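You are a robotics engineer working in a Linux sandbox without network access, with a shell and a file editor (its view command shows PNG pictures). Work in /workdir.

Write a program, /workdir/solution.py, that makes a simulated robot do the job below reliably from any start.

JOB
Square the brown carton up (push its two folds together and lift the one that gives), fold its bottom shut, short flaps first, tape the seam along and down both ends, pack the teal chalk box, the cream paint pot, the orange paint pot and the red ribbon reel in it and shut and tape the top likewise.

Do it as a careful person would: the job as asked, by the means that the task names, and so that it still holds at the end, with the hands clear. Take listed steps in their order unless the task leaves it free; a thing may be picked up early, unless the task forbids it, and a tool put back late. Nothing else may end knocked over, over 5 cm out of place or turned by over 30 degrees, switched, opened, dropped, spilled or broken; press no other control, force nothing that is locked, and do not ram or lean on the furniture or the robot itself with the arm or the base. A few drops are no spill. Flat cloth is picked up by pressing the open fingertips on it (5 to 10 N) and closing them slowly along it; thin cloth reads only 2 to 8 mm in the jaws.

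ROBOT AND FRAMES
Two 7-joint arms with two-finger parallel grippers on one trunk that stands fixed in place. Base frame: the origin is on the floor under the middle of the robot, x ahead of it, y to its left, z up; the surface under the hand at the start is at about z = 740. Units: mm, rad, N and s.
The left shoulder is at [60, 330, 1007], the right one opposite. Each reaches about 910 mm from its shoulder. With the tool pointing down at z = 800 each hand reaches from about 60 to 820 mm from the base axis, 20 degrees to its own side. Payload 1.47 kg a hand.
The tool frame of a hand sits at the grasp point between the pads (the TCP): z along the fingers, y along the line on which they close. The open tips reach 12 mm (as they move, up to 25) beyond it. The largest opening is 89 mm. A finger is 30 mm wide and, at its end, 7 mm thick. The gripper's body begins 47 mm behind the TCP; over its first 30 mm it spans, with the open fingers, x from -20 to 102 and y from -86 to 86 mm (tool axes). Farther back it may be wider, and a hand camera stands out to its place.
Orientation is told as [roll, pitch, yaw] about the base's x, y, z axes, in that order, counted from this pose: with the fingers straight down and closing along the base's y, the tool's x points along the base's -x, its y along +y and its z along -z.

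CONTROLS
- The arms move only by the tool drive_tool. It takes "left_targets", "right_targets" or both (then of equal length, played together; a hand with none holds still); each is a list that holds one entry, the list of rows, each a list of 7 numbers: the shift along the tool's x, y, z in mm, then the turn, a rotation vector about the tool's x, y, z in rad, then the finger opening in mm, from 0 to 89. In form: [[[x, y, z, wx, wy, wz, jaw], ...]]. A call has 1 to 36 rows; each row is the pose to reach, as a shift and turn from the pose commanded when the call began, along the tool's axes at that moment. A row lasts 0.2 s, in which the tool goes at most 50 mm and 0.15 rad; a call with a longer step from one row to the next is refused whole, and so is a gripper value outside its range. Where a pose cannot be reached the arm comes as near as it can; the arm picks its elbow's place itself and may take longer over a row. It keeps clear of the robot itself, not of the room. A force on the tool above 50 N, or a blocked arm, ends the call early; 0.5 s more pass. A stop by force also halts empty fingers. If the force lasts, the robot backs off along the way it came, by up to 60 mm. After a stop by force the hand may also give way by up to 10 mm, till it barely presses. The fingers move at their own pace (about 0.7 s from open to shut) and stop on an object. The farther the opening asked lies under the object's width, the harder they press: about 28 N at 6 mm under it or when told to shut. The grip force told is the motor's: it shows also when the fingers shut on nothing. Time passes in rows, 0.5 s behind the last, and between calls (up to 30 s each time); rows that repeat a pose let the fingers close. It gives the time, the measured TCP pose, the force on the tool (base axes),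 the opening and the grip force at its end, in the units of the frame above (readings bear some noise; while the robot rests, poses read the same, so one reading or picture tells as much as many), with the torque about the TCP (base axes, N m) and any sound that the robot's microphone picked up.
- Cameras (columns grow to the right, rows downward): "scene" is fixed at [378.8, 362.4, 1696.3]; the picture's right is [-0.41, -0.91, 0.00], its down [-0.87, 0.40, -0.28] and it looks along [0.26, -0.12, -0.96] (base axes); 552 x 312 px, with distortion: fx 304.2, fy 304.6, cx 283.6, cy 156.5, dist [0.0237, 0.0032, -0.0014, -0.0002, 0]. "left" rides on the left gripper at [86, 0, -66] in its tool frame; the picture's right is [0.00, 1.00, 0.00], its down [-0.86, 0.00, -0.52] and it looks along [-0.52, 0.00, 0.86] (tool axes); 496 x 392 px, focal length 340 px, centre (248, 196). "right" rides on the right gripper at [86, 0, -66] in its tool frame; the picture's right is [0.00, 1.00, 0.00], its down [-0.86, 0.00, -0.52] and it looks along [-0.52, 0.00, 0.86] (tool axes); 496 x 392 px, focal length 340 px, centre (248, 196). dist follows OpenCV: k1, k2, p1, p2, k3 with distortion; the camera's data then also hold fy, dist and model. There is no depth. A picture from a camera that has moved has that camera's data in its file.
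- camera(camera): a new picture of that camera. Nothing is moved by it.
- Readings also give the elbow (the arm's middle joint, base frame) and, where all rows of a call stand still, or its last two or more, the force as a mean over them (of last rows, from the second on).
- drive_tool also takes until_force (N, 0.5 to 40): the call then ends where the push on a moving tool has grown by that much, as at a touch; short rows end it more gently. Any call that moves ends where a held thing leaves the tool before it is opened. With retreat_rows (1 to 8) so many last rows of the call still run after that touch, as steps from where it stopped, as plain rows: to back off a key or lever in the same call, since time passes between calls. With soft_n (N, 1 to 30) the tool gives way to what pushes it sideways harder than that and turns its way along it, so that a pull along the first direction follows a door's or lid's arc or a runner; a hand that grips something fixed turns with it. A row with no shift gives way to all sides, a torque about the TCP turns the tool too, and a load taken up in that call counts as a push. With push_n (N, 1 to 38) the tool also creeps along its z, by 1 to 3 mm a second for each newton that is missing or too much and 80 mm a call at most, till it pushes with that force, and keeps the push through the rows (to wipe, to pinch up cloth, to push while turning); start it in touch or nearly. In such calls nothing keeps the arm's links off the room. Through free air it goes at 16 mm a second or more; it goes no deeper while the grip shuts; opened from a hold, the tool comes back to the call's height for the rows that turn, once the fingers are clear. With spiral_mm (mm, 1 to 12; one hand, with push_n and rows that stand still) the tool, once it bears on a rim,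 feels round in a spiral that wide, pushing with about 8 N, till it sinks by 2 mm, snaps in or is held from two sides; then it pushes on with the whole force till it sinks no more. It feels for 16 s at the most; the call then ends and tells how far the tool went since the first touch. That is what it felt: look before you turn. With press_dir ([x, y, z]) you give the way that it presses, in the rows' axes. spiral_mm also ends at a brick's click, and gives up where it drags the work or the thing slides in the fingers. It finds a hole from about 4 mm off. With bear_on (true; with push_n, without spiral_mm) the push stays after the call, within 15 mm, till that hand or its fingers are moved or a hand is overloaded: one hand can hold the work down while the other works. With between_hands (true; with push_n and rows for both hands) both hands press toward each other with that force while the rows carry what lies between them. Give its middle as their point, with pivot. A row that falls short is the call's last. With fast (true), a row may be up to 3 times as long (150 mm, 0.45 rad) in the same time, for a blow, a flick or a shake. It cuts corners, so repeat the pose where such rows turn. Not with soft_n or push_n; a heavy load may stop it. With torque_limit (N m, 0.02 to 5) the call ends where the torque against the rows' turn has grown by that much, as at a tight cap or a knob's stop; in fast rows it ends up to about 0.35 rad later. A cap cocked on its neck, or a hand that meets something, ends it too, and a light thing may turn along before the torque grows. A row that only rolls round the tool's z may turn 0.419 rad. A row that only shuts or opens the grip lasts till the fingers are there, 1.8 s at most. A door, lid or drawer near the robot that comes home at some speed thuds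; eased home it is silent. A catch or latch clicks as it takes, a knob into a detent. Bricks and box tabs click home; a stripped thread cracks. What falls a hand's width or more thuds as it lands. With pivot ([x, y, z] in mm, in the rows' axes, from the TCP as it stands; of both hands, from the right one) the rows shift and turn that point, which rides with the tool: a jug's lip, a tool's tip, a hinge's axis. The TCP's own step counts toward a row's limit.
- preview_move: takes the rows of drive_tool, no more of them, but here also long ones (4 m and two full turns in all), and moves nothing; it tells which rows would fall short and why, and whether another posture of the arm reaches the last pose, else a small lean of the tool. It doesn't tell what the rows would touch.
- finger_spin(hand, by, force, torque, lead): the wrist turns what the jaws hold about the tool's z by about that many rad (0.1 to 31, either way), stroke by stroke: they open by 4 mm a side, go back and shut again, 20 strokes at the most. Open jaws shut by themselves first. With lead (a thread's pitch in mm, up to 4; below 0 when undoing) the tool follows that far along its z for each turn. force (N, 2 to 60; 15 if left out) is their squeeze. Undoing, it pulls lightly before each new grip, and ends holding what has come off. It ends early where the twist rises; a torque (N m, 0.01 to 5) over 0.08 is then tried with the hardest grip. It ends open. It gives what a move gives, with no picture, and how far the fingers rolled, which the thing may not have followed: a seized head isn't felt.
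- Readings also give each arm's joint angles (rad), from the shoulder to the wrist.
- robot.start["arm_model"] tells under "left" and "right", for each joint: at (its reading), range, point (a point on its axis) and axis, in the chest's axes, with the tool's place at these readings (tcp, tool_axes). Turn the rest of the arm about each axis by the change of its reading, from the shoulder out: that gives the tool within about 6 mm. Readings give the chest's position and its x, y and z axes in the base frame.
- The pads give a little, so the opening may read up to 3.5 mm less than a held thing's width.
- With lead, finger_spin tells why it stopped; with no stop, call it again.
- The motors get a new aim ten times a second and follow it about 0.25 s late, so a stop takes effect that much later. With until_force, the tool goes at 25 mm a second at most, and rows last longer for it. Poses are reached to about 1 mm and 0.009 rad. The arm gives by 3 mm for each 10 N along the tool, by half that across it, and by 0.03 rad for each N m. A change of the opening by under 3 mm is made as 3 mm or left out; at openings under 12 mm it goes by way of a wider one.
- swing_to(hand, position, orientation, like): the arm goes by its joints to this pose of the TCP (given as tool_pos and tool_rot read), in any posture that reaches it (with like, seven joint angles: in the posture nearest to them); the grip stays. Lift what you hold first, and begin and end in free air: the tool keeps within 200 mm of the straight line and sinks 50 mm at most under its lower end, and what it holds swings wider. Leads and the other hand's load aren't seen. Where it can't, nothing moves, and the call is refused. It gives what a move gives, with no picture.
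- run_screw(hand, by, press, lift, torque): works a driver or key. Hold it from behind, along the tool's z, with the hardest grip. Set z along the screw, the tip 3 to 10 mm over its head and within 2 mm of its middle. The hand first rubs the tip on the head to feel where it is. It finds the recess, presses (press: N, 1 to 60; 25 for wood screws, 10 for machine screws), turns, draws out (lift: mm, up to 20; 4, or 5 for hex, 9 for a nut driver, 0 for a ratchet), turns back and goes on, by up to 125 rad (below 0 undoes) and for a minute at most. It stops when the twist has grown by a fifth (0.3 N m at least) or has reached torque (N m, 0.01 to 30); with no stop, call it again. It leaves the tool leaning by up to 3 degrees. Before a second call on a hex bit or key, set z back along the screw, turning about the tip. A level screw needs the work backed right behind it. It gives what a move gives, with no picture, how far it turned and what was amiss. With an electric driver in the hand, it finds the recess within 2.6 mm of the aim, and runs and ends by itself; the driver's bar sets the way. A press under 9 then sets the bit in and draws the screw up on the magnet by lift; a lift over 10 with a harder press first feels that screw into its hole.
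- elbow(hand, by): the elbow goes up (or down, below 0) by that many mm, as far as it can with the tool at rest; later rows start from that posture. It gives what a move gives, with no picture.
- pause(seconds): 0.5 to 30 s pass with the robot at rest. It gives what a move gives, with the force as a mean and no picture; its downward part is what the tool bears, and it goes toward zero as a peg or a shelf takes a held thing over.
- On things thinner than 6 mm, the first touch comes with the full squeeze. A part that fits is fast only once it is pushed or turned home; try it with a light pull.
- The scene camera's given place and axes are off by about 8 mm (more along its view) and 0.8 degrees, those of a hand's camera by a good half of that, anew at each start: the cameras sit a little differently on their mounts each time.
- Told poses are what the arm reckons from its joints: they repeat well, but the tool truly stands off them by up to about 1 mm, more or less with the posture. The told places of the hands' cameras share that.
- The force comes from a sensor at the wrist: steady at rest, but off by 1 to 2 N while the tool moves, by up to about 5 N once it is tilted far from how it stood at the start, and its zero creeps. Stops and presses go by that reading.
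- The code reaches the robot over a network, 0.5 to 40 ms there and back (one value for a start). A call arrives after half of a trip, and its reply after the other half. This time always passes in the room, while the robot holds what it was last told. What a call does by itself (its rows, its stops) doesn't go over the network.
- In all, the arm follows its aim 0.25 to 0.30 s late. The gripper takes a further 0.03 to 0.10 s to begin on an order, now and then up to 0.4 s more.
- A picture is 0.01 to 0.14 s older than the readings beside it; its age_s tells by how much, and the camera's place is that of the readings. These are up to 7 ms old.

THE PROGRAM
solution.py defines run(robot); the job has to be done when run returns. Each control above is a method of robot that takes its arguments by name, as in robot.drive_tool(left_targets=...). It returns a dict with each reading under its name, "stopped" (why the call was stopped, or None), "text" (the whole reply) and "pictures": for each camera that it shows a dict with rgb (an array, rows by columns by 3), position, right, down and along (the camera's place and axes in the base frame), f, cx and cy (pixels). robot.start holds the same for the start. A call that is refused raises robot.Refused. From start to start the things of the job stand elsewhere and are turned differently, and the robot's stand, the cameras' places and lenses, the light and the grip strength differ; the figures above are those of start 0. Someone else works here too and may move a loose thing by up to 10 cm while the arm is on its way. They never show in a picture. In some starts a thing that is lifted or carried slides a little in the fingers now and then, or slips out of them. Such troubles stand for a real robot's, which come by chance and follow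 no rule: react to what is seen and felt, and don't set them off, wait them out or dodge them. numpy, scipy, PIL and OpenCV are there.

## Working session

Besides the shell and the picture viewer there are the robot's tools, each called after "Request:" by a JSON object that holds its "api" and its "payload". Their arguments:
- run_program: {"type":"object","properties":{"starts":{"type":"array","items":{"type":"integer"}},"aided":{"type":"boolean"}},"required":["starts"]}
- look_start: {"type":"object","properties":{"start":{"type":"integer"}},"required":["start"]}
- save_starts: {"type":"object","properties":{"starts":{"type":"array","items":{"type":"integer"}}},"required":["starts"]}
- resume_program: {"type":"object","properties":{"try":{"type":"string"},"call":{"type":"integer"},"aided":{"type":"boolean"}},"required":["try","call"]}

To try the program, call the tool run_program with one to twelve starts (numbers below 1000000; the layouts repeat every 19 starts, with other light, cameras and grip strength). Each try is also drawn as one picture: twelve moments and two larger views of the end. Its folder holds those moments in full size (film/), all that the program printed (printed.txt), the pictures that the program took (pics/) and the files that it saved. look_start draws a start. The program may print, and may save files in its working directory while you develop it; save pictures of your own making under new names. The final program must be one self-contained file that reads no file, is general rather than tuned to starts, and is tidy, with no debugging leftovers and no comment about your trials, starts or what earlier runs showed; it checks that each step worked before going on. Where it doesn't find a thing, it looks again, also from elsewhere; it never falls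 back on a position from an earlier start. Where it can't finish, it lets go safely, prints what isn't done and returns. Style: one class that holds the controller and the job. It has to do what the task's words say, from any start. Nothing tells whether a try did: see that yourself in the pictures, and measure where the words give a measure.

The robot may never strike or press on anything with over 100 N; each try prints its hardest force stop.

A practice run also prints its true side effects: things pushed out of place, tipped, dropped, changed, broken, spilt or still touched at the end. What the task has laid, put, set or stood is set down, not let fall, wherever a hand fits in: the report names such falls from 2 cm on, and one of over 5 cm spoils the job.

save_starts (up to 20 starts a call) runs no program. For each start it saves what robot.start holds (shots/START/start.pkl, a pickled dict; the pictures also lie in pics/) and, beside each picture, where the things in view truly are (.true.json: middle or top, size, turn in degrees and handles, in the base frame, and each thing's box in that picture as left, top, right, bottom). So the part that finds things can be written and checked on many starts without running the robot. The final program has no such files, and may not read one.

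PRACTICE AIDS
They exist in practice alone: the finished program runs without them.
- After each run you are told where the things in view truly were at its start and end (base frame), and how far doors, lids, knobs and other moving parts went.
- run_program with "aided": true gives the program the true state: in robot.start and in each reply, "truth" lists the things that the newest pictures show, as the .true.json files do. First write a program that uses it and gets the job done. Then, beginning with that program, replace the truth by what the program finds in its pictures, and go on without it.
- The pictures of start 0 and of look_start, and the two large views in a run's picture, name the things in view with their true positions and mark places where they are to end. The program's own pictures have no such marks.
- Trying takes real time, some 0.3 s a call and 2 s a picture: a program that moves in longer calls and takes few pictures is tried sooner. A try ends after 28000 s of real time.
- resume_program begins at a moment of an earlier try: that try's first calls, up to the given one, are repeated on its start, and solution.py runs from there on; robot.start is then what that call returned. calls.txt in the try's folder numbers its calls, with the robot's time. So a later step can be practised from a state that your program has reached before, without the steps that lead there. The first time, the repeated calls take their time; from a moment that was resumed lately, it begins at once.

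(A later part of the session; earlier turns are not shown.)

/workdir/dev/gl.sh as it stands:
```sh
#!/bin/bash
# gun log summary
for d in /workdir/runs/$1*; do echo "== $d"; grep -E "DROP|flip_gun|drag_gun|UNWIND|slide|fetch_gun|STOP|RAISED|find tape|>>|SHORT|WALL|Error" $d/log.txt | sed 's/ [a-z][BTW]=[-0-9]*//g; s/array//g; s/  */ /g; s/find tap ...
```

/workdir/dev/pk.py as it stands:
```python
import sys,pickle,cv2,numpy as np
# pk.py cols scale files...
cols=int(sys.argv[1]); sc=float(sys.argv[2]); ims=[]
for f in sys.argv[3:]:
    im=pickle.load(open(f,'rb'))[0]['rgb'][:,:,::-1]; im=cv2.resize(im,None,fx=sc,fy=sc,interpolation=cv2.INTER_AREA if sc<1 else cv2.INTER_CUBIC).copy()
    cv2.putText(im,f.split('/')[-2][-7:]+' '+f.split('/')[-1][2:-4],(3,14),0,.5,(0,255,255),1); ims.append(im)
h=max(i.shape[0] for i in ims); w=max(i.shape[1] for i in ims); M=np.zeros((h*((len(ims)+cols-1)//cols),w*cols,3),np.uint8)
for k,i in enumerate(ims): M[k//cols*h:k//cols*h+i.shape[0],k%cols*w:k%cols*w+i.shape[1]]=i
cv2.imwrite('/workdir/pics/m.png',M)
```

Request:
{"api": "run_program", "payload": {"starts": [20,27,28,33,36,23], "aided": true}}

```text
start 20: the program ran to its end; ended at 1247 s after 536 calls; force stops 0; side effects: none; picture: runs/074_start20/film.png
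truly, at the start (base frame, mm): brown carton middle [499.0, 70.0, 742.0], turned -94.0 degrees; teal chalk box middle [579.0, 355.0, 752.0], turned 55.0 degrees; brown carton inside top [457.0, 73.0, 819.0], turned -94.0 degrees; cream paint pot middle [490.0, 285.0, 767.0], turned 79.0 degrees; orange paint pot middle [388.0, 333.0, 767.0], turned 154.0 degrees; red ribbon reel middle [592.0, 251.0, 755.0], turned 109.0 degrees; brown carton back wall middle [487.0, -80.0, 751.0], turned to 178.0 degrees (shut 90.0, open 0.0); brown carton back top flap middle [573.0, -86.0, 751.0], turned to 0.0 degrees (shut 90.0, open 0.0); brown carton front top flap middle [585.0, 63.0, 742.0], turned to -0.0 degrees (shut 90.0, open 0.0); brown carton left wall middle [502.0, 105.0, 748.0], turned to 2.0 degrees (shut 90.0, open 0.0); brown carton left top flap middle [584.0, 98.0, 748.0], turned to 0.0 degrees (shut 90.0, open 0.0); brown carton right wall middle [484.0, -115.0, 744.0], turned to 2.0 degrees (shut 90.0, open 0.0); brown carton back bottom flap middle [401.0, -73.0, 751.0], turned to 0.0 degrees (shut 90.0, open 0.0); brown carton right top flap middle [567.0, -121.0, 744.0], turned to -0.0 degrees (shut 90.0, open 0.0); brown carton front bottom flap middle [413.0, 76.0, 742.0], turned to -0.0 degrees (shut 90.0, open 0.0); brown carton left bottom flap middle [420.0, 111.0, 748.0], turned to 0.0 degrees (shut 90.0, open 0.0)
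truly, at the end (base frame, mm): brown carton middle [422.0, 16.0, 864.0], turned -14.0 degrees; teal chalk box middle [579.0, 355.0, 752.0], turned 55.0 degrees; cream paint pot middle [490.0, 285.0, 767.0], turned 79.0 degrees; orange paint pot middle [388.0, 333.0, 767.0], turned 154.0 degrees; red ribbon reel middle [592.0, 251.0, 755.0], turned 109.0 degrees; brown carton back bottom flap middle [453.0, 141.0, 942.0], turned to 39.7 degrees (shut 90.0, open 0.0); brown carton front bottom flap middle [428.0, 42.0, 939.0], turned to 44.8 degrees (shut 90.0, open 0.0); brown carton left bottom flap middle [369.0, 108.0, 910.0], turned to 86.7 degrees (shut 90.0, open 0.0); brown carton right bottom flap middle [512.0, 73.0, 911.0], turned to 86.2 degrees (shut 90.0, open 0.0); brown carton back wall middle [459.0, 165.0, 864.0], turned to 90.3 degrees (shut 90.0, open 0.0); brown carton left wall middle [332.0, 117.0, 864.0], turned to 89.7 degrees (shut 90.0, open 0.0); brown carton right wall middle [549.0, 63.0, 864.0], turned to 89.7 degrees (shut 90.0, open 0.0); brown carton back top flap middle [459.0, 164.0, 778.0], turned to 1.3 degrees (shut 90.0, open 0.0); brown carton front top flap middle [422.0, 16.0, 778.0], turned to 0.6 degrees (shut 90.0, open 0.0); brown carton left top flap middle [332.0, 117.0, 782.0], turned to 0.0 degrees (shut 90.0, open 0.0); brown carton right top flap middle [549.0, 63.0, 782.0], turned to 0.7 degrees (shut 90.0, open 0.0)
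truly, parts that move: brown carton back wall turns from 90 (shut) to 0 (open) degrees: 178 at the start, 45 to 178 on the way, 90.3 at the end; brown carton back top flap turns from 90 (shut) to 0 (open) degrees: 0 at the start, 0 to 1.6 on the way, 1.3 at the end; brown carton front top flap turns from 90 (shut) to 0 (open) degrees: -0 at the start, -0.6 to 1.5 on the way, 0.6 at the end; brown carton left wall turns from 90 (shut) to 0 (open) degrees: 2 at the start, 2 to 135 on the way, 89.7 at the end; brown carton left top flap turns from 90 (shut) to 0 (open) degrees: 0 at the start, 0 to 0 on the way, 0 at the end; brown carton right wall turns from 90 (shut) to 0 (open) degrees: 2 at the start, 2 to 135 on the way, 89.7 at the end; brown carton back bottom flap turns from 90 (shut) to 0 (open) degrees: 0 at the start, 0 to 82.5 on the way, 39.7 at the end; brown carton right top flap turns from 90 (shut) to 0 (open) degrees: -0 at the start, -0 to 0.7 on the way, 0.7 at the end

start 27: the program ran to its end; ended at 1072 s after 457 calls; force stops 0; side effects: none; picture: runs/074_start27/film.png
truly, at the start (base frame, mm): brown carton middle [588.0, 56.0, 742.0], turned -110.0 degrees; teal chalk box middle [679.0, 376.0, 752.0], turned 40.0 degrees; brown carton inside top [548.0, 71.0, 818.0], turned -110.0 degrees; cream paint pot middle [463.0, 251.0, 767.0], turned -128.0 degrees; orange paint pot middle [546.0, 353.0, 767.0], turned -134.0 degrees; red ribbon reel middle [670.0, 224.0, 755.0], turned -6.0 degrees; brown carton back bottom flap middle [454.0, -54.0, 751.0], turned to 0.0 degrees (shut 90.0, open 0.0); brown carton back wall middle [535.0, -84.0, 751.0], turned to 178.0 degrees (shut 90.0, open 0.0); brown carton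 back top flap middle [616.0, -114.0, 751.0], turned to 0.0 degrees (shut 90.0, open 0.0); brown carton front bottom flap middle [507.0, 87.0, 742.0], turned to 0.0 degrees (shut 90.0, open 0.0); brown carton left bottom flap middle [523.0, 118.0, 748.0], turned to 0.0 degrees (shut 90.0, open 0.0); brown carton left wall middle [600.0, 89.0, 748.0], turned to 2.0 degrees (shut 90.0, open 0.0); brown carton front top flap middle [669.0, 26.0, 742.0], turned to 0.0 degrees (shut 90.0, open 0.0); brown carton left top flap middle [677.0, 60.0, 748.0], turned to 0.0 degrees (shut 90.0, open 0.0); red tape gun middle [700.0, -286.0, 769.0], turned 2.0 degrees
truly, at the end (base frame, mm): brown carton middle [492.0, -30.0, 864.0], turned -14.0 degrees; teal chalk box middle [679.0, 376.0, 752.0], turned 40.0 degrees; brown carton inside top [511.0, 45.0, 906.0], turned -14.0 degrees; cream paint pot middle [463.0, 251.0, 767.0], turned -128.0 degrees; orange paint pot middle [546.0, 353.0, 767.0], turned -134.0 degrees; red ribbon reel middle [670.0, 224.0, 755.0], turned -6.0 degrees; brown carton front bottom flap middle [499.0, -4.0, 939.0], turned to 44.3 degrees (shut 90.0, open 0.0); brown carton back bottom flap middle [524.0, 95.0, 941.0], turned to 40.3 degrees (shut 90.0, open 0.0); brown carton right bottom flap middle [583.0, 27.0, 911.0], turned to 86.2 degrees (shut 90.0, open 0.0); brown carton left bottom flap middle [440.0, 63.0, 911.0], turned to 86.6 degrees (shut 90.0, open 0.0); brown carton back wall middle [530.0, 119.0, 864.0], turned to 90.3 degrees (shut 90.0, open 0.0); brown carton right wall middle [620.0, 17.0, 864.0], turned to 89.7 degrees (shut 90.0, open 0.0); brown carton left wall middle [403.0, 72.0, 864.0], turned to 89.7 degrees (shut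 90.0, open 0.0); brown carton front top flap middle [493.0, -29.0, 778.0], turned to 1.1 degrees (shut 90.0, open 0.0); brown carton back top flap middle [530.0, 119.0, 778.0], turned to 0.8 degrees (shut 90.0, open 0.0); brown carton right top flap middle [620.0, 17.0, 782.0], turned to 0.5 degrees (shut 90.0, open 0.0)
truly, parts that move: brown carton back bottom flap turns from 90 (shut) to 0 (open) degrees: 0 at the start, 0 to 83.3 on the way, 40.3 at the end; brown carton back wall turns from 90 (shut) to 0 (open) degrees: 178 at the start, 45 to 178 on the way, 90.3 at the end; brown carton back top flap turns from 90 (shut) to 0 (open) degrees: 0 at the start, 0 to 1.1 on the way, 0.8 at the end; brown carton front bottom flap turns from 90 (shut) to 0 (open) degrees: 0 at the start, -0.6 to 83.2 on the way, 44.3 at the end; brown carton left bottom flap turns from 90 (shut) to 0 (open) degrees: 0 at the start, 0 to 91.3 on the way, 86.6 at the end; brown carton left wall turns from 90 (shut) to 0 (open) degrees: 2 at the start, 2 to 135 on the way, 89.7 at the end; brown carton front top flap turns from 90 (shut) to 0 (open) degrees: 0 at the start, -0.8 to 1.1 on the way, 1.1 at the end; brown carton left top flap turns from 90 (shut) to 0 (open) degrees: 0 at the start, 0 to 0 on the way, 0 at the end

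start 28: the program ran to its end; ended at 933 s after 451 calls; force stops 0; side effects: none; picture: runs/074_start28/film.png
truly, at the start (base frame, mm): brown carton middle [517.0, 126.0, 742.0], turned -73.0 degrees; teal chalk box middle [580.0, 365.0, 752.0], turned -41.0 degrees; brown carton inside top [476.0, 114.0, 818.0], turned -73.0 degrees; cream paint pot middle [493.0, 488.0, 767.0], turned 61.0 degrees; orange paint pot middle [457.0, 347.0, 767.0], turned 48.0 degrees; red ribbon reel middle [688.0, 369.0, 755.0], turned 82.0 degrees; brown carton back bottom flap middle [477.0, -42.0, 751.0], turned to 0.0 degrees (shut 90.0, open 0.0); brown carton back wall middle [560.0, -17.0, 751.0], turned to 178.0 degrees (shut 90.0, open 0.0); brown carton front bottom flap middle [434.0, 102.0, 742.0], turned to 0.0 degrees (shut 90.0, open 0.0); brown carton left bottom flap middle [428.0, 136.0, 748.0], turned to 0.0 degrees (shut 90.0, open 0.0); brown carton left wall middle [507.0, 160.0, 748.0], turned to 2.0 degrees (shut 90.0, open 0.0); brown carton back top flap middle [642.0, 7.0, 751.0], turned to 0.0 degrees (shut 90.0, open 0.0); brown carton front top flap middle [599.0, 151.0, 742.0], turned to 0.0 degrees (shut 90.0, open 0.0); brown carton left top flap middle [586.0, 184.0, 748.0], turned to 0.0 degrees (shut 90.0, open 0.0); red tape gun middle [582.0, -243.0, 769.0], turned 8.0 degrees; carton leaflet middle [846.0, 78.0, 873.0], turned -82.0 degrees
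truly, at the end (base frame, mm): brown carton middle [474.0, -30.0, 864.0], turned -14.0 degrees; teal chalk box middle [580.0, 365.0, 752.0], turned -41.0 degrees; brown carton inside top [492.0, 45.0, 906.0], turned -14.0 degrees; cream paint pot middle [493.0, 488.0, 767.0], turned 61.0 degrees; orange paint pot middle [457.0, 347.0, 767.0], turned 48.0 degrees; red ribbon reel middle [688.0, 369.0, 755.0], turned 82.0 degrees; brown carton right bottom flap middle [564.0, 27.0, 911.0], turned to 86.2 degrees (shut 90.0, open 0.0); brown carton right wall middle [601.0, 18.0, 864.0], turned to 89.8 degrees (shut 90.0, open 0.0); brown carton back bottom flap middle [505.0, 95.0, 941.0], turned to 40.9 degrees (shut 90.0, open 0.0); carton leaflet middle [854.0, 84.0, 873.0], turned -81.0 degrees; brown carton front bottom flap middle [480.0, -4.0, 940.0], turned to 44.1 degrees (shut 90.0, open 0.0); brown carton left bottom flap middle [421.0, 62.0, 911.0], turned to 86.5 degrees (shut 90.0, open 0.0); brown carton back wall middle [511.0, 119.0, 864.0], turned to 90.2 degrees (shut 90.0, open 0.0); brown carton right top flap middle [601.0, 18.0, 782.0], turned to -0.0 degrees (shut 90.0, open 0.0); brown carton left wall middle [384.0, 72.0, 864.0], turned to 89.8 degrees (shut 90.0, open 0.0); brown carton back top flap middle [511.0, 119.0, 778.0], turned to 0.0 degrees (shut 90.0, open 0.0)
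truly, parts that move: brown carton back bottom flap turns from 90 (shut) to 0 (open) degrees: 0 at the start, 0 to 83.6 on the way, 40.9 at the end; brown carton back wall turns from 90 (shut) to 0 (open) degrees: 178 at the start, 45 to 178 on the way, 90.2 at the end; brown carton front bottom flap turns from 90 (shut) to 0 (open) degrees: 0 at the start, 0 to 82.8 on the way, 44.1 at the end; brown carton left bottom flap turns from 90 (shut) to 0 (open) degrees: 0 at the start, 0 to 89.5 on the way, 86.5 at the end; brown carton left wall turns from 90 (shut) to 0 (open) degrees: 2 at the start, 2 to 135 on the way, 89.8 at the end; brown carton back top flap turns from 90 (shut) to 0 (open) degrees: 0 at the start, -0.1 to 1.4 on the way, 0 at the end; brown carton front top flap turns from 90 (shut) to 0 (open) degrees: 0 at the start, -0.8 to 1.2 on the way, 0.9 at the end; brown carton left top flap turns from 90 (shut) to 0 (open) degrees: 0 at the start, 0 to 0 on the way, 0 at the end

start 33: the program ran to its end; ended at 1053 s after 442 calls; force stops 0; side effects: none; picture: runs/074_start33/film.png
truly, at the start (base frame, mm): brown carton middle [396.0, 70.0, 742.0], turned -58.0 degrees; teal chalk box middle [463.0, 308.0, 752.0], turned 37.0 degrees; brown carton inside top [361.0, 48.0, 818.0], turned -58.0 degrees; cream paint pot middle [396.0, 430.0, 767.0], turned 81.0 degrees; orange paint pot middle [563.0, 366.0, 767.0], turned 0.0 degrees; red ribbon reel middle [356.0, 346.0, 755.0], turned 35.0 degrees; brown carton left wall middle [378.0, 100.0, 748.0], turned to 2.0 degrees (shut 90.0, open 0.0); brown carton left bottom flap middle [308.0, 56.0, 748.0], turned to 0.0 degrees (shut 90.0, open 0.0); brown carton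 front bottom flap middle [323.0, 24.0, 742.0], turned to 0.0 degrees (shut 90.0, open 0.0); brown carton left top flap middle [447.0, 144.0, 748.0], turned to 0.0 degrees (shut 90.0, open 0.0); brown carton front top flap middle [469.0, 116.0, 742.0], turned to 0.0 degrees (shut 90.0, open 0.0); brown carton back wall middle [476.0, -56.0, 751.0], turned to 178.0 degrees (shut 90.0, open 0.0); brown carton back bottom flap middle [403.0, -102.0, 751.0], turned to 0.0 degrees (shut 90.0, open 0.0); brown carton back top flap middle [549.0, -10.0, 751.0], turned to 0.0 degrees (shut 90.0, open 0.0)
truly, at the end (base frame, mm): brown carton middle [421.0, 0.0, 864.0], turned -14.0 degrees; teal chalk box middle [463.0, 308.0, 752.0], turned 37.0 degrees; brown carton inside top [440.0, 74.0, 906.0], turned -14.0 degrees; cream paint pot middle [396.0, 430.0, 767.0], turned 81.0 degrees; orange paint pot middle [563.0, 366.0, 767.0], turned 0.0 degrees; red ribbon reel middle [356.0, 346.0, 755.0], turned 35.0 degrees; brown carton front bottom flap middle [428.0, 26.0, 939.0], turned to 44.8 degrees (shut 90.0, open 0.0); brown carton back bottom flap middle [452.0, 125.0, 941.0], turned to 40.6 degrees (shut 90.0, open 0.0); brown carton right bottom flap middle [512.0, 57.0, 911.0], turned to 86.2 degrees (shut 90.0, open 0.0); brown carton left bottom flap middle [368.0, 92.0, 910.0], turned to 86.6 degrees (shut 90.0, open 0.0); brown carton back wall middle [458.0, 149.0, 864.0], turned to 90.3 degrees (shut 90.0, open 0.0); brown carton right wall middle [549.0, 48.0, 864.0], turned to 89.7 degrees (shut 90.0, open 0.0); brown carton left wall middle [331.0, 101.0, 864.0], turned to 89.7 degrees (shut 90.0, open 0.0); brown carton front top flap middle [421.0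, 0.0, 778.0], turned to 0.5 degrees (shut 90.0, open 0.0); brown carton back top flap middle [458.0, 148.0, 778.0], turned to 1.3 degrees (shut 90.0, open 0.0); brown carton right top flap middle [548.0, 48.0, 782.0], turned to -0.0 degrees (shut 90.0, open 0.0)
truly, parts that move: brown carton left wall turns from 90 (shut) to 0 (open) degrees: 2 at the start, 2 to 135 on the way, 89.7 at the end; brown carton left bottom flap turns from 90 (shut) to 0 (open) degrees: 0 at the start, 0 to 91.1 on the way, 86.6 at the end; brown carton front bottom flap turns from 90 (shut) to 0 (open) degrees: 0 at the start, 0 to 85.3 on the way, 44.8 at the end; brown carton left top flap turns from 90 (shut) to 0 (open) degrees: 0 at the start, 0 to 0 on the way, 0 at the end; brown carton front top flap turns from 90 (shut) to 0 (open) degrees: 0 at the start, -0.6 to 1.5 on the way, 0.5 at the end; brown carton back wall turns from 90 (shut) to 0 (open) degrees: 178 at the start, 45 to 178 on the way, 90.3 at the end; brown carton back bottom flap turns from 90 (shut) to 0 (open) degrees: 0 at the start, 0 to 83 on the way, 40.6 at the end; brown carton back top flap turns from 90 (shut) to 0 (open) degrees: 0 at the start, 0 to 1.4 on the way, 1.3 at the end

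start 36: the program ran to its end; ended at 933 s after 372 calls; force stops 0; side effects: none; picture: runs/074_start36/film.png
truly, at the start (base frame, mm): brown carton middle [622.0, 97.0, 742.0], turned -91.0 degrees; teal chalk box middle [451.0, 262.0, 752.0], turned 90.0 degrees; brown carton inside top [580.0, 98.0, 819.0], turned -91.0 degrees; cream paint pot middle [804.0, 307.0, 767.0], turned -110.0 degrees; orange paint pot middle [450.0, 367.0, 767.0], turned 104.0 degrees; red ribbon reel middle [635.0, 312.0, 755.0], turned -96.0 degrees; brown carton back bottom flap middle [532.0, -51.0, 751.0], turned to 0.0 degrees (shut 90.0, open 0.0); brown carton back wall middle [618.0, -53.0, 751.0], turned to 178.0 degrees (shut 90.0, open 0.0); brown carton left bottom flap middle [540.0, 134.0, 748.0], turned to 0.0 degrees (shut 90.0, open 0.0); brown carton front bottom flap middle [535.0, 99.0, 742.0], turned to -0.0 degrees (shut 90.0, open 0.0); brown carton left wall middle [623.0, 132.0, 748.0], turned to 2.0 degrees (shut 90.0, open 0.0); red tape gun middle [619.0, -274.0, 769.0], turned 17.0 degrees
truly, at the end (base frame, mm): brown carton middle [493.0, -30.0, 864.0], turned -14.0 degrees; teal chalk box middle [451.0, 262.0, 752.0], turned 90.0 degrees; brown carton inside top [511.0, 45.0, 906.0], turned -14.0 degrees; cream paint pot middle [804.0, 307.0, 767.0], turned -110.0 degrees; orange paint pot middle [450.0, 367.0, 767.0], turned 104.0 degrees; red ribbon reel middle [635.0, 312.0, 755.0], turned -96.0 degrees; brown carton back bottom flap middle [524.0, 96.0, 941.0], turned to 40.2 degrees (shut 90.0, open 0.0); brown carton front bottom flap middle [499.0, -4.0, 940.0], turned to 43.9 degrees (shut 90.0,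 open 0.0); brown carton left bottom flap middle [440.0, 63.0, 911.0], turned to 86.5 degrees (shut 90.0, open 0.0); brown carton right bottom flap middle [583.0, 27.0, 911.0], turned to 86.2 degrees (shut 90.0, open 0.0); brown carton back wall middle [530.0, 120.0, 864.0], turned to 90.3 degrees (shut 90.0, open 0.0); brown carton left wall middle [403.0, 72.0, 864.0], turned to 89.7 degrees (shut 90.0, open 0.0); brown carton right wall middle [620.0, 18.0, 864.0], turned to 89.7 degrees (shut 90.0, open 0.0); brown carton back top flap middle [530.0, 119.0, 778.0], turned to 0.5 degrees (shut 90.0, open 0.0); brown carton front top flap middle [493.0, -29.0, 778.0], turned to 0.4 degrees (shut 90.0, open 0.0); brown carton left top flap middle [403.0, 72.0, 782.0], turned to 0.0 degrees (shut 90.0, open 0.0)
truly, parts that move: brown carton back bottom flap turns from 90 (shut) to 0 (open) degrees: 0 at the start, -0.1 to 82.4 on the way, 40.2 at the end; brown carton back wall turns from 90 (shut) to 0 (open) degrees: 178 at the start, 45.4 to 178 on the way, 90.3 at the end; brown carton left bottom flap turns from 90 (shut) to 0 (open) degrees: 0 at the start, 0 to 89.5 on the way, 86.5 at the end; brown carton front bottom flap turns from 90 (shut) to 0 (open) degrees: -0 at the start, -0.6 to 83.5 on the way, 43.9 at the end; brown carton left wall turns from 90 (shut) to 0 (open) degrees: 2 at the start, 2 to 134.6 on the way, 89.7 at the end; brown carton back top flap turns from 90 (shut) to 0 (open) degrees: 0 at the start, 0 to 1.9 on the way, 0.5 at the end; brown carton right bottom flap turns from 90 (shut) to 0 (open) degrees: -0 at the start, -0 to 92.6 on the way, 86.2 at the end; brown carton right top flap turns from 90 (shut) to 0 (open) degrees: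 -0 at the start, -0 to 0.2 on the way, 0.2 at the end

start 23: the program ran to its end; ended at 850 s after 399 calls; force stops 0; side effects: none; picture: runs/074_start23/film.png
truly, at the start (base frame, mm): brown carton middle [496.0, 41.0, 742.0], turned -127.0 degrees; teal chalk box middle [490.0, 272.0, 752.0], turned -6.0 degrees; brown carton inside top [462.0, 67.0, 819.0], turned -127.0 degrees; cream paint pot middle [356.0, 326.0, 767.0], turned -21.0 degrees; orange paint pot middle [438.0, 367.0, 767.0], turned -102.0 degrees; red ribbon reel middle [629.0, 274.0, 755.0], turned 124.0 degrees; brown carton back wall middle [406.0, -78.0, 751.0], turned to 178.0 degrees (shut 90.0, open 0.0); brown carton back top flap middle [474.0, -130.0, 751.0], turned to 0.0 degrees (shut 90.0, open 0.0); brown carton left wall middle [517.0, 69.0, 748.0], turned to 2.0 degrees (shut 90.0, open 0.0); brown carton back bottom flap middle [337.0, -26.0, 751.0], turned to 0.0 degrees (shut 90.0, open 0.0); brown carton front top flap middle [565.0, -11.0, 742.0], turned to -0.0 degrees (shut 90.0, open 0.0); brown carton left top flap middle [583.0, 20.0, 748.0], turned to 0.0 degrees (shut 90.0, open 0.0); brown carton front bottom flap middle [427.0, 93.0, 742.0], turned to -0.0 degrees (shut 90.0, open 0.0); brown carton left bottom flap middle [451.0, 119.0, 748.0], turned to 0.0 degrees (shut 90.0, open 0.0); red tape gun middle [535.0, -307.0, 769.0], turned 0.0 degrees
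truly, at the end (base frame, mm): brown carton middle [507.0, -20.0, 864.0], turned -10.0 degrees; teal chalk box middle [490.0, 272.0, 752.0], turned -6.0 degrees; brown carton inside top [520.0, 56.0, 906.0], turned -10.0 degrees; cream paint pot middle [356.0, 326.0, 767.0], turned -21.0 degrees; orange paint pot middle [438.0, 367.0, 767.0], turned -102.0 degrees; red ribbon reel middle [629.0, 274.0, 755.0], turned 124.0 degrees; brown carton right bottom flap middle [593.0, 43.0, 911.0], turned to 86.6 degrees (shut 90.0, open 0.0); brown carton right wall middle [631.0, 37.0, 864.0], turned to 90.0 degrees (shut 90.0, open 0.0); brown carton front bottom flap middle [512.0, 7.0, 939.0], turned to 45.3 degrees (shut 90.0, open 0.0); brown carton back bottom flap middle [529.0, 107.0, 941.0], turned to 40.5 degrees (shut 90.0, open 0.0); brown carton back wall middle [533.0, 132.0, 864.0], turned to 90.0 degrees (shut 90.0, open 0.0); brown carton right top flap middle [631.0, 37.0, 782.0], turned to -0.0 degrees (shut 90.0, open 0.0); brown carton left bottom flap middle [448.0, 68.0, 911.0], turned to 86.4 degrees (shut 90.0, open 0.0); carton leaflet middle [857.0, 43.0, 873.0], turned -97.0 degrees; brown carton left wall middle [410.0, 75.0, 864.0], turned to 90.0 degrees (shut 90.0, open 0.0); brown carton back top flap middle [533.0, 131.0, 778.0], turned to 0.4 degrees (shut 90.0, open 0.0)
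truly, parts that move: brown carton back wall turns from 90 (shut) to 0 (open) degrees: 178 at the start, 45 to 178 on the way, 90 at the end; brown carton back top flap turns from 90 (shut) to 0 (open) degrees: 0 at the start, 0 to 2.2 on the way, 0.4 at the end; brown carton left wall turns from 90 (shut) to 0 (open) degrees: 2 at the start, 2 to 135 on the way, 90 at the end; brown carton back bottom flap turns from 90 (shut) to 0 (open) degrees: 0 at the start, 0 to 81.6 on the way, 40.5 at the end; brown carton front top flap turns from 90 (shut) to 0 (open) degrees: -0 at the start, -0.7 to 1.4 on the way, 1.2 at the end; brown carton left top flap turns from 90 (shut) to 0 (open) degrees: 0 at the start, 0 to 0 on the way, 0 at the end; brown carton front bottom flap turns from 90 (shut) to 0 (open) degrees: -0 at the start, -0.1 to 84.2 on the way, 45.3 at the end; brown carton left bottom flap turns from 90 (shut) to 0 (open) degrees: 0 at the start, 0 to 90.7 on the way, 86.4 at the end
```

```bash
cd /workdir && dev/gl.sh 074 60 100 | grep -v " f\[" 
```

```text
== /workdir/runs/074_start20
DROP out 0.55 [ 549 -179 1032]
#170 slide 180 [ 555, -227, 769], -50.0, 180 C[431 21 864] y-10 
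 #179 STOP flip_gun<fetch_gun stopped in row 19 right hand: the held thing left the tool; 
#179 flip_gun RAISED Slipped'the tape gun slipped out of the hand' 0.10 0.05 C[431 21 864] y-10 t90
#199 slide -90 [ 444, -203, 769], 55.0, 0 C[431 21 864] y-10 
#210 drag_gun 0 [ 460, -301, 774], 14.0, 2 C[431 21 864] y-10 
#216 fetch_gun 0 [ 460, -301, 769], 15.0, 0 C[431 21 864] y-10 
DROP back 1 [ 439 -80 1165]
#268 slide 0 [ 488, -139, 769], 159.0, 0 C[442 49 864] y-8 t
#277 drag_gun 0 [ 492, -213, 773], 58.0, 2 C[442 49 864] y-8 t
#289 drag_gun 0 [ 460, -302, 774], 15.0, 2 C[442 49 864] y-8 t
#295 fetch_gun 0 [ 460, -303, 769], 15.0, 0 C[442 49 864] y-8 t
DROP out 1 [ 578 -75 1057]
#343 drag_gun 0 [ 526, -220, 771], -38.0, 1 C[396 71 864] y-6 t
#358 drag_gun 0 [ 460, -304, 774], 14.0, 2 C[396 71 864] y-6 t
#364 fetch_gun 0 [ 459, -306, 769], 15.0, 0 C[396 71 864] y-6 t
 #396 STOP drops<run stopped in row 10 right hand: the held thing left the tool; 
DROP back 0.7 [ 458 -149 1116]
#420 slide 180 [462, 3, 767], -7.0, 176 C[439 59 864] y-5 t
#427 slide 180 [462, 3, 767], -7.0, 176 C[440 60 864] y-4 t
#434 slide 180 [462, 3, 767], -7.0, 176 C[440 62 864] y-4 t
#441 slide 180 [462, 3, 767], -7.0, 176 C[440 64 864] y-4 t
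#448 slide 180 [462, 3, 767], -7.0, 176 C[440 65 864] y-3 t
#455 slide 180 [462, 3, 767], -7.0, 176 C[441 65 864] y-3 t
#462 slide 180 [462, 3, 767], -7.0, 176 C[441 66 864] y-3 t
#469 slide 180 [462, 3, 767], -7.0, 176 C[442 66 864] y-3 t
#476 slide 180 [462, 3, 767], -7.0, 176 C[442 67 864] y-3 t
#476 fetch_gun RAISED "the tape gun couldn't be brought back" 0.28 0.05 C[442 67 864] y-3 t90
#495 slide 180 [490, -88, 767], -7.0, 176 C[442 67 864] y-3 t
#510 flip_gun 180 [ 467, -307, 772], 14.0, 5 C[442 67 864] y-3 t
 #514 UNWIND right [ -6 -4 0 28 -24 -5 17] [ 2 -5 0 21 0 15 2]
#518 fetch_gun 0 [ 468, -306, 769], 14.0, 0 C[442 67 864] y-3 t
== /workdir/runs/074_start23
DROP out 0.55 [ 623 -214 1030]
#172 slide 180 [ 632, -247, 767], -37.0, 176 C[507 -20 864] y-10 
#184 flip_gun 180 [ 549, -312, 891], -9.0, 78 C[507 -20 864] y-10 
#206 find RAISED "the tape gun wasn't found" 0.38 0.05 C[507 -20 864] y-10 t90
#233 find RAISED "the tape gun wasn't found" 0.11 0.04 C[507 -20 864] y-10 t90
#260 find RAISED "the tape gun wasn't found" 0.27 0.04 C[507 -20 864] y-10 t90
#288 find RAISED "the tape gun wasn't found" 0.35 0.06 C[507 -20 864] y-10 t90
#315 find RAISED "the tape gun wasn't found" 0.21 0.04 C[507 -20 864] y-10 t90
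#343 find RAISED "the tape gun wasn't found" 0.16 0.04 C[507 -20 864] y-10 t90
#370 find RAISED "the tape gun wasn't found" 0.35 0.04 C[507 -20 864] y-10 t90
#399 find RAISED "the tape gun wasn't found" 0.19 0.04 C[507 -20 864] y-10 t90
== /workdir/runs/074_start27
DROP out 0.55 [ 653 -203 1031]
#189 slide -90 [ 666, -147, 817], -50.0, 90 C[442 35 864] y-14 
#219 slide -90 [ 652, -109, 794], -57.0, 90 C[440 37 864] y-13 
#232 slide -90 [ 656, -105, 794], -61.0, 90 C[440 39 864] y-13 
#245 slide -90 [ 681, -145, 817], -66.0, 90 C[440 39 864] y-13 
#263 drag_gun -90 [ 587, -205, 798], -9.0, 40 C[440 39 864] y-13 
#276 drag_gun 0 [ 701, -287, 774], 2.0, 2 C[440 39 864] y-13 
#282 fetch_gun 0 [ 700, -288, 769], 2.0, 0 C[440 39 864] y-13 
DROP back 1 [ 508 -126 1165]
#331 slide 180 [ 633, -289, 767], -160.0, 176 C[493 -30 864] y-14 
#344 flip_gun 180 [ 704, -288, 772], 2.0, 5 C[493 -30 864] y-14 
#350 fetch_gun 0 [ 703, -288, 769], 3.0, 0 C[493 -30 864] y-14 
DROP out 1 [ 644 -118 1057]
#380 drag_gun 0 [ 576, -246, 770], -59.0, 1 C[515 24 864] y-1 t
#393 drag_gun 0 [ 705, -290, 774], 2.0, 2 C[515 24 864] y-1 t
#399 fetch_gun 0 [ 703, -291, 769], 3.0, 0 C[515 24 864] y-1 t
DROP back 0.7 [ 555 -184 1112]
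#448 flip_gun 180 [ 724, -289, 773], 3.0, 5 C[492 -30 864] y-14 
#454 fetch_gun 0 [ 723, -289, 769], 3.0, 0 C[492 -30 864] y-14 
== /workdir/runs/074_start28
DROP out 0.55 [ 630 -181 1030]
#178 slide 180 [689, -83, 769], -87.0, 180 C[467 -12 864] y-8 t
#192 flip_gun 180 [ 600, -240, 772], 7.0, 5 C[467 -12 864] y-8 t
#198 fetch_gun 0 [ 598, -240, 769], 7.0, 0 C[467 -12 864] y-8 t
DROP back 1 [ 490 -125 1166]
#256 find RAISED "the tape gun wasn't found" 0.47 0.13 C[474 -30 864] y-14 t90
#284 find RAISED "the tape gun wasn't found" 0.20 0.13 C[474 -30 864] y-14 t90
#312 find RAISED "the tape gun wasn't found" 0.19 0.13 C[474 -30 864] y-14 t90
#340 find RAISED "the tape gun wasn't found" 0.48 0.12 C[474 -30 864] y-14 t90
#368 find RAISED "the tape gun wasn't found" 0.45 0.13 C[474 -30 864] y-14 t90
#396 find RAISED "the tape gun wasn't found" 0.20 0.13 C[474 -30 864] y-14 t90
#424 find RAISED "the tape gun wasn't found" 0.21 0.14 C[474 -30 864] y-14 t90
#451 find RAISED "the tape gun wasn't found" 0.45 0.13 C[474 -30 864] y-14 t90
== /workdir/runs/074_start33
#79 check_carton RAISED 'the carton has been moved' 0.91 0.14
DROP out 0.55 [ 559 -179 1032]
#179 slide 180 [ 598, -160, 767], -92.0, 176 C[426 -2 864] y-13 
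#191 slide 180 [ 554, -243, 767], -92.0, 176 C[426 -2 864] y-13 
#205 flip_gun 180 [ 488, -292, 773], 30.0, 5 C[426 -2 864] y-13 
#211 fetch_gun 0 [ 487, -292, 769], 31.0, 0 C[426 -2 864] y-13 
DROP back 1 [ 443 -95 1164]
#256 slide 0 [517, -70, 769], -163.0, 0 C[456 53 864] y1 t9
#269 drag_gun 0 [ 427, -208, 771], 98.0, 1 C[456 53 864] y1 t9
#282 drag_gun 0 [ 485, -291, 774], 31.0, 2 C[456 53 864] y1 t9
#288 fetch_gun 0 [ 485, -293, 769], 32.0, 0 C[456 53 864] y1 t9
DROP out 1 [ 576 -88 1058]
#340 slide 0 [541, -82, 769], -146.0, 0 C[420 44 864] y0 t9
#350 drag_gun 0 [ 467, -222, 771], -46.0, 1 C[420 44 864] y0 t9
#364 drag_gun 0 [ 487, -290, 774], 32.0, 2 C[420 44 864] y0 t9
#370 fetch_gun 0 [ 487, -293, 769], 32.0, 0 C[420 44 864] y0 t9
DROP back 0.7 [ 470 -155 1112]
#421 flip_gun 180 [ 509, -275, 773], 31.0, 5 C[421 0 864] y-14 
#431 drag_gun 0 [ 486, -290, 774], 32.0, 2 C[421 0 864] y-14 
#437 fetch_gun 0 [ 487, -293, 769], 32.0, 0 C[421 0 864] y-14 
== /workdir/runs/074_start36
DROP out 0.55 [ 650 -196 1031]
#193 flip_gun 180 [ 634, -270, 772], 17.0, 5 C[495 -29 864] y-12 
#199 fetch_gun 0 [ 632, -271, 769], 17.0, 0 C[495 -29 864] y-12 
DROP back 1 [ 502 -125 1164]
#231 drag_gun 0 [ 603, -216, 772], 74.0, 1 C[502 2 864] y-10 
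#242 drag_gun 0 [ 633, -271, 769], 17.0, 0 C[502 2 864] y-10 
#248 fetch_gun 0 [ 633, -271, 769], 17.0, 0 C[502 2 864] y-10 
DROP out 1 [ 643 -118 1059]
#293 drag_gun 0 [ 612, -273, 771], -38.0, 1 C[488 -14 864] y-11 
#305 drag_gun 0 [ 632, -272, 774], 17.0, 2 C[488 -14 864] y-11 
#312 fetch_gun 0 [ 631, -274, 769], 18.0, 0 C[488 -14 864] y-11 
DROP back 0.7 [ 556 -177 1113]
#363 flip_gun 180 [ 644, -272, 773], 18.0, 5 C[493 -30 864] y-14 
#369 fetch_gun 0 [ 646, -271, 769], 18.0, 0 C[493 -30 864] y-14 
```

```bash
cd /workdir && R=runs; grep -E "^ *#(17[3-9]|18[0-9]) " $R/074_start23/log.txt | cut -c1-170; python3 dev/pk.py 4 0.7 $(ls $R/074_start23/v_1[89]*r.pkl | head -4) $(ls $R/074_start28/v_2[2-5]*r.pkl | sed -n 2,9p) $(ls $R/074_start20/v_4[12]*r.pkl | head -2) $(ls $R/074_start27/v_1[78]*r.pkl | tail -1) $(ls $R/074_start27/v_22*r.pkl | tail -1)
```

```text
#174 find tape gun [ 634.3 -246.7  323.4] tap[2 0 0] 180 (array([ 632, -247,  767]), -37.0, 176)
#176 find tape gun [ 634.8 -246.9  323.4] tap[3 0 0] 180 (array([ 632, -247,  767]), -37.0, 176)
#184 flip_gun 180 (array([ 549, -312,  891]), -9.0, 78) C[507 -20 864] y-10 
```

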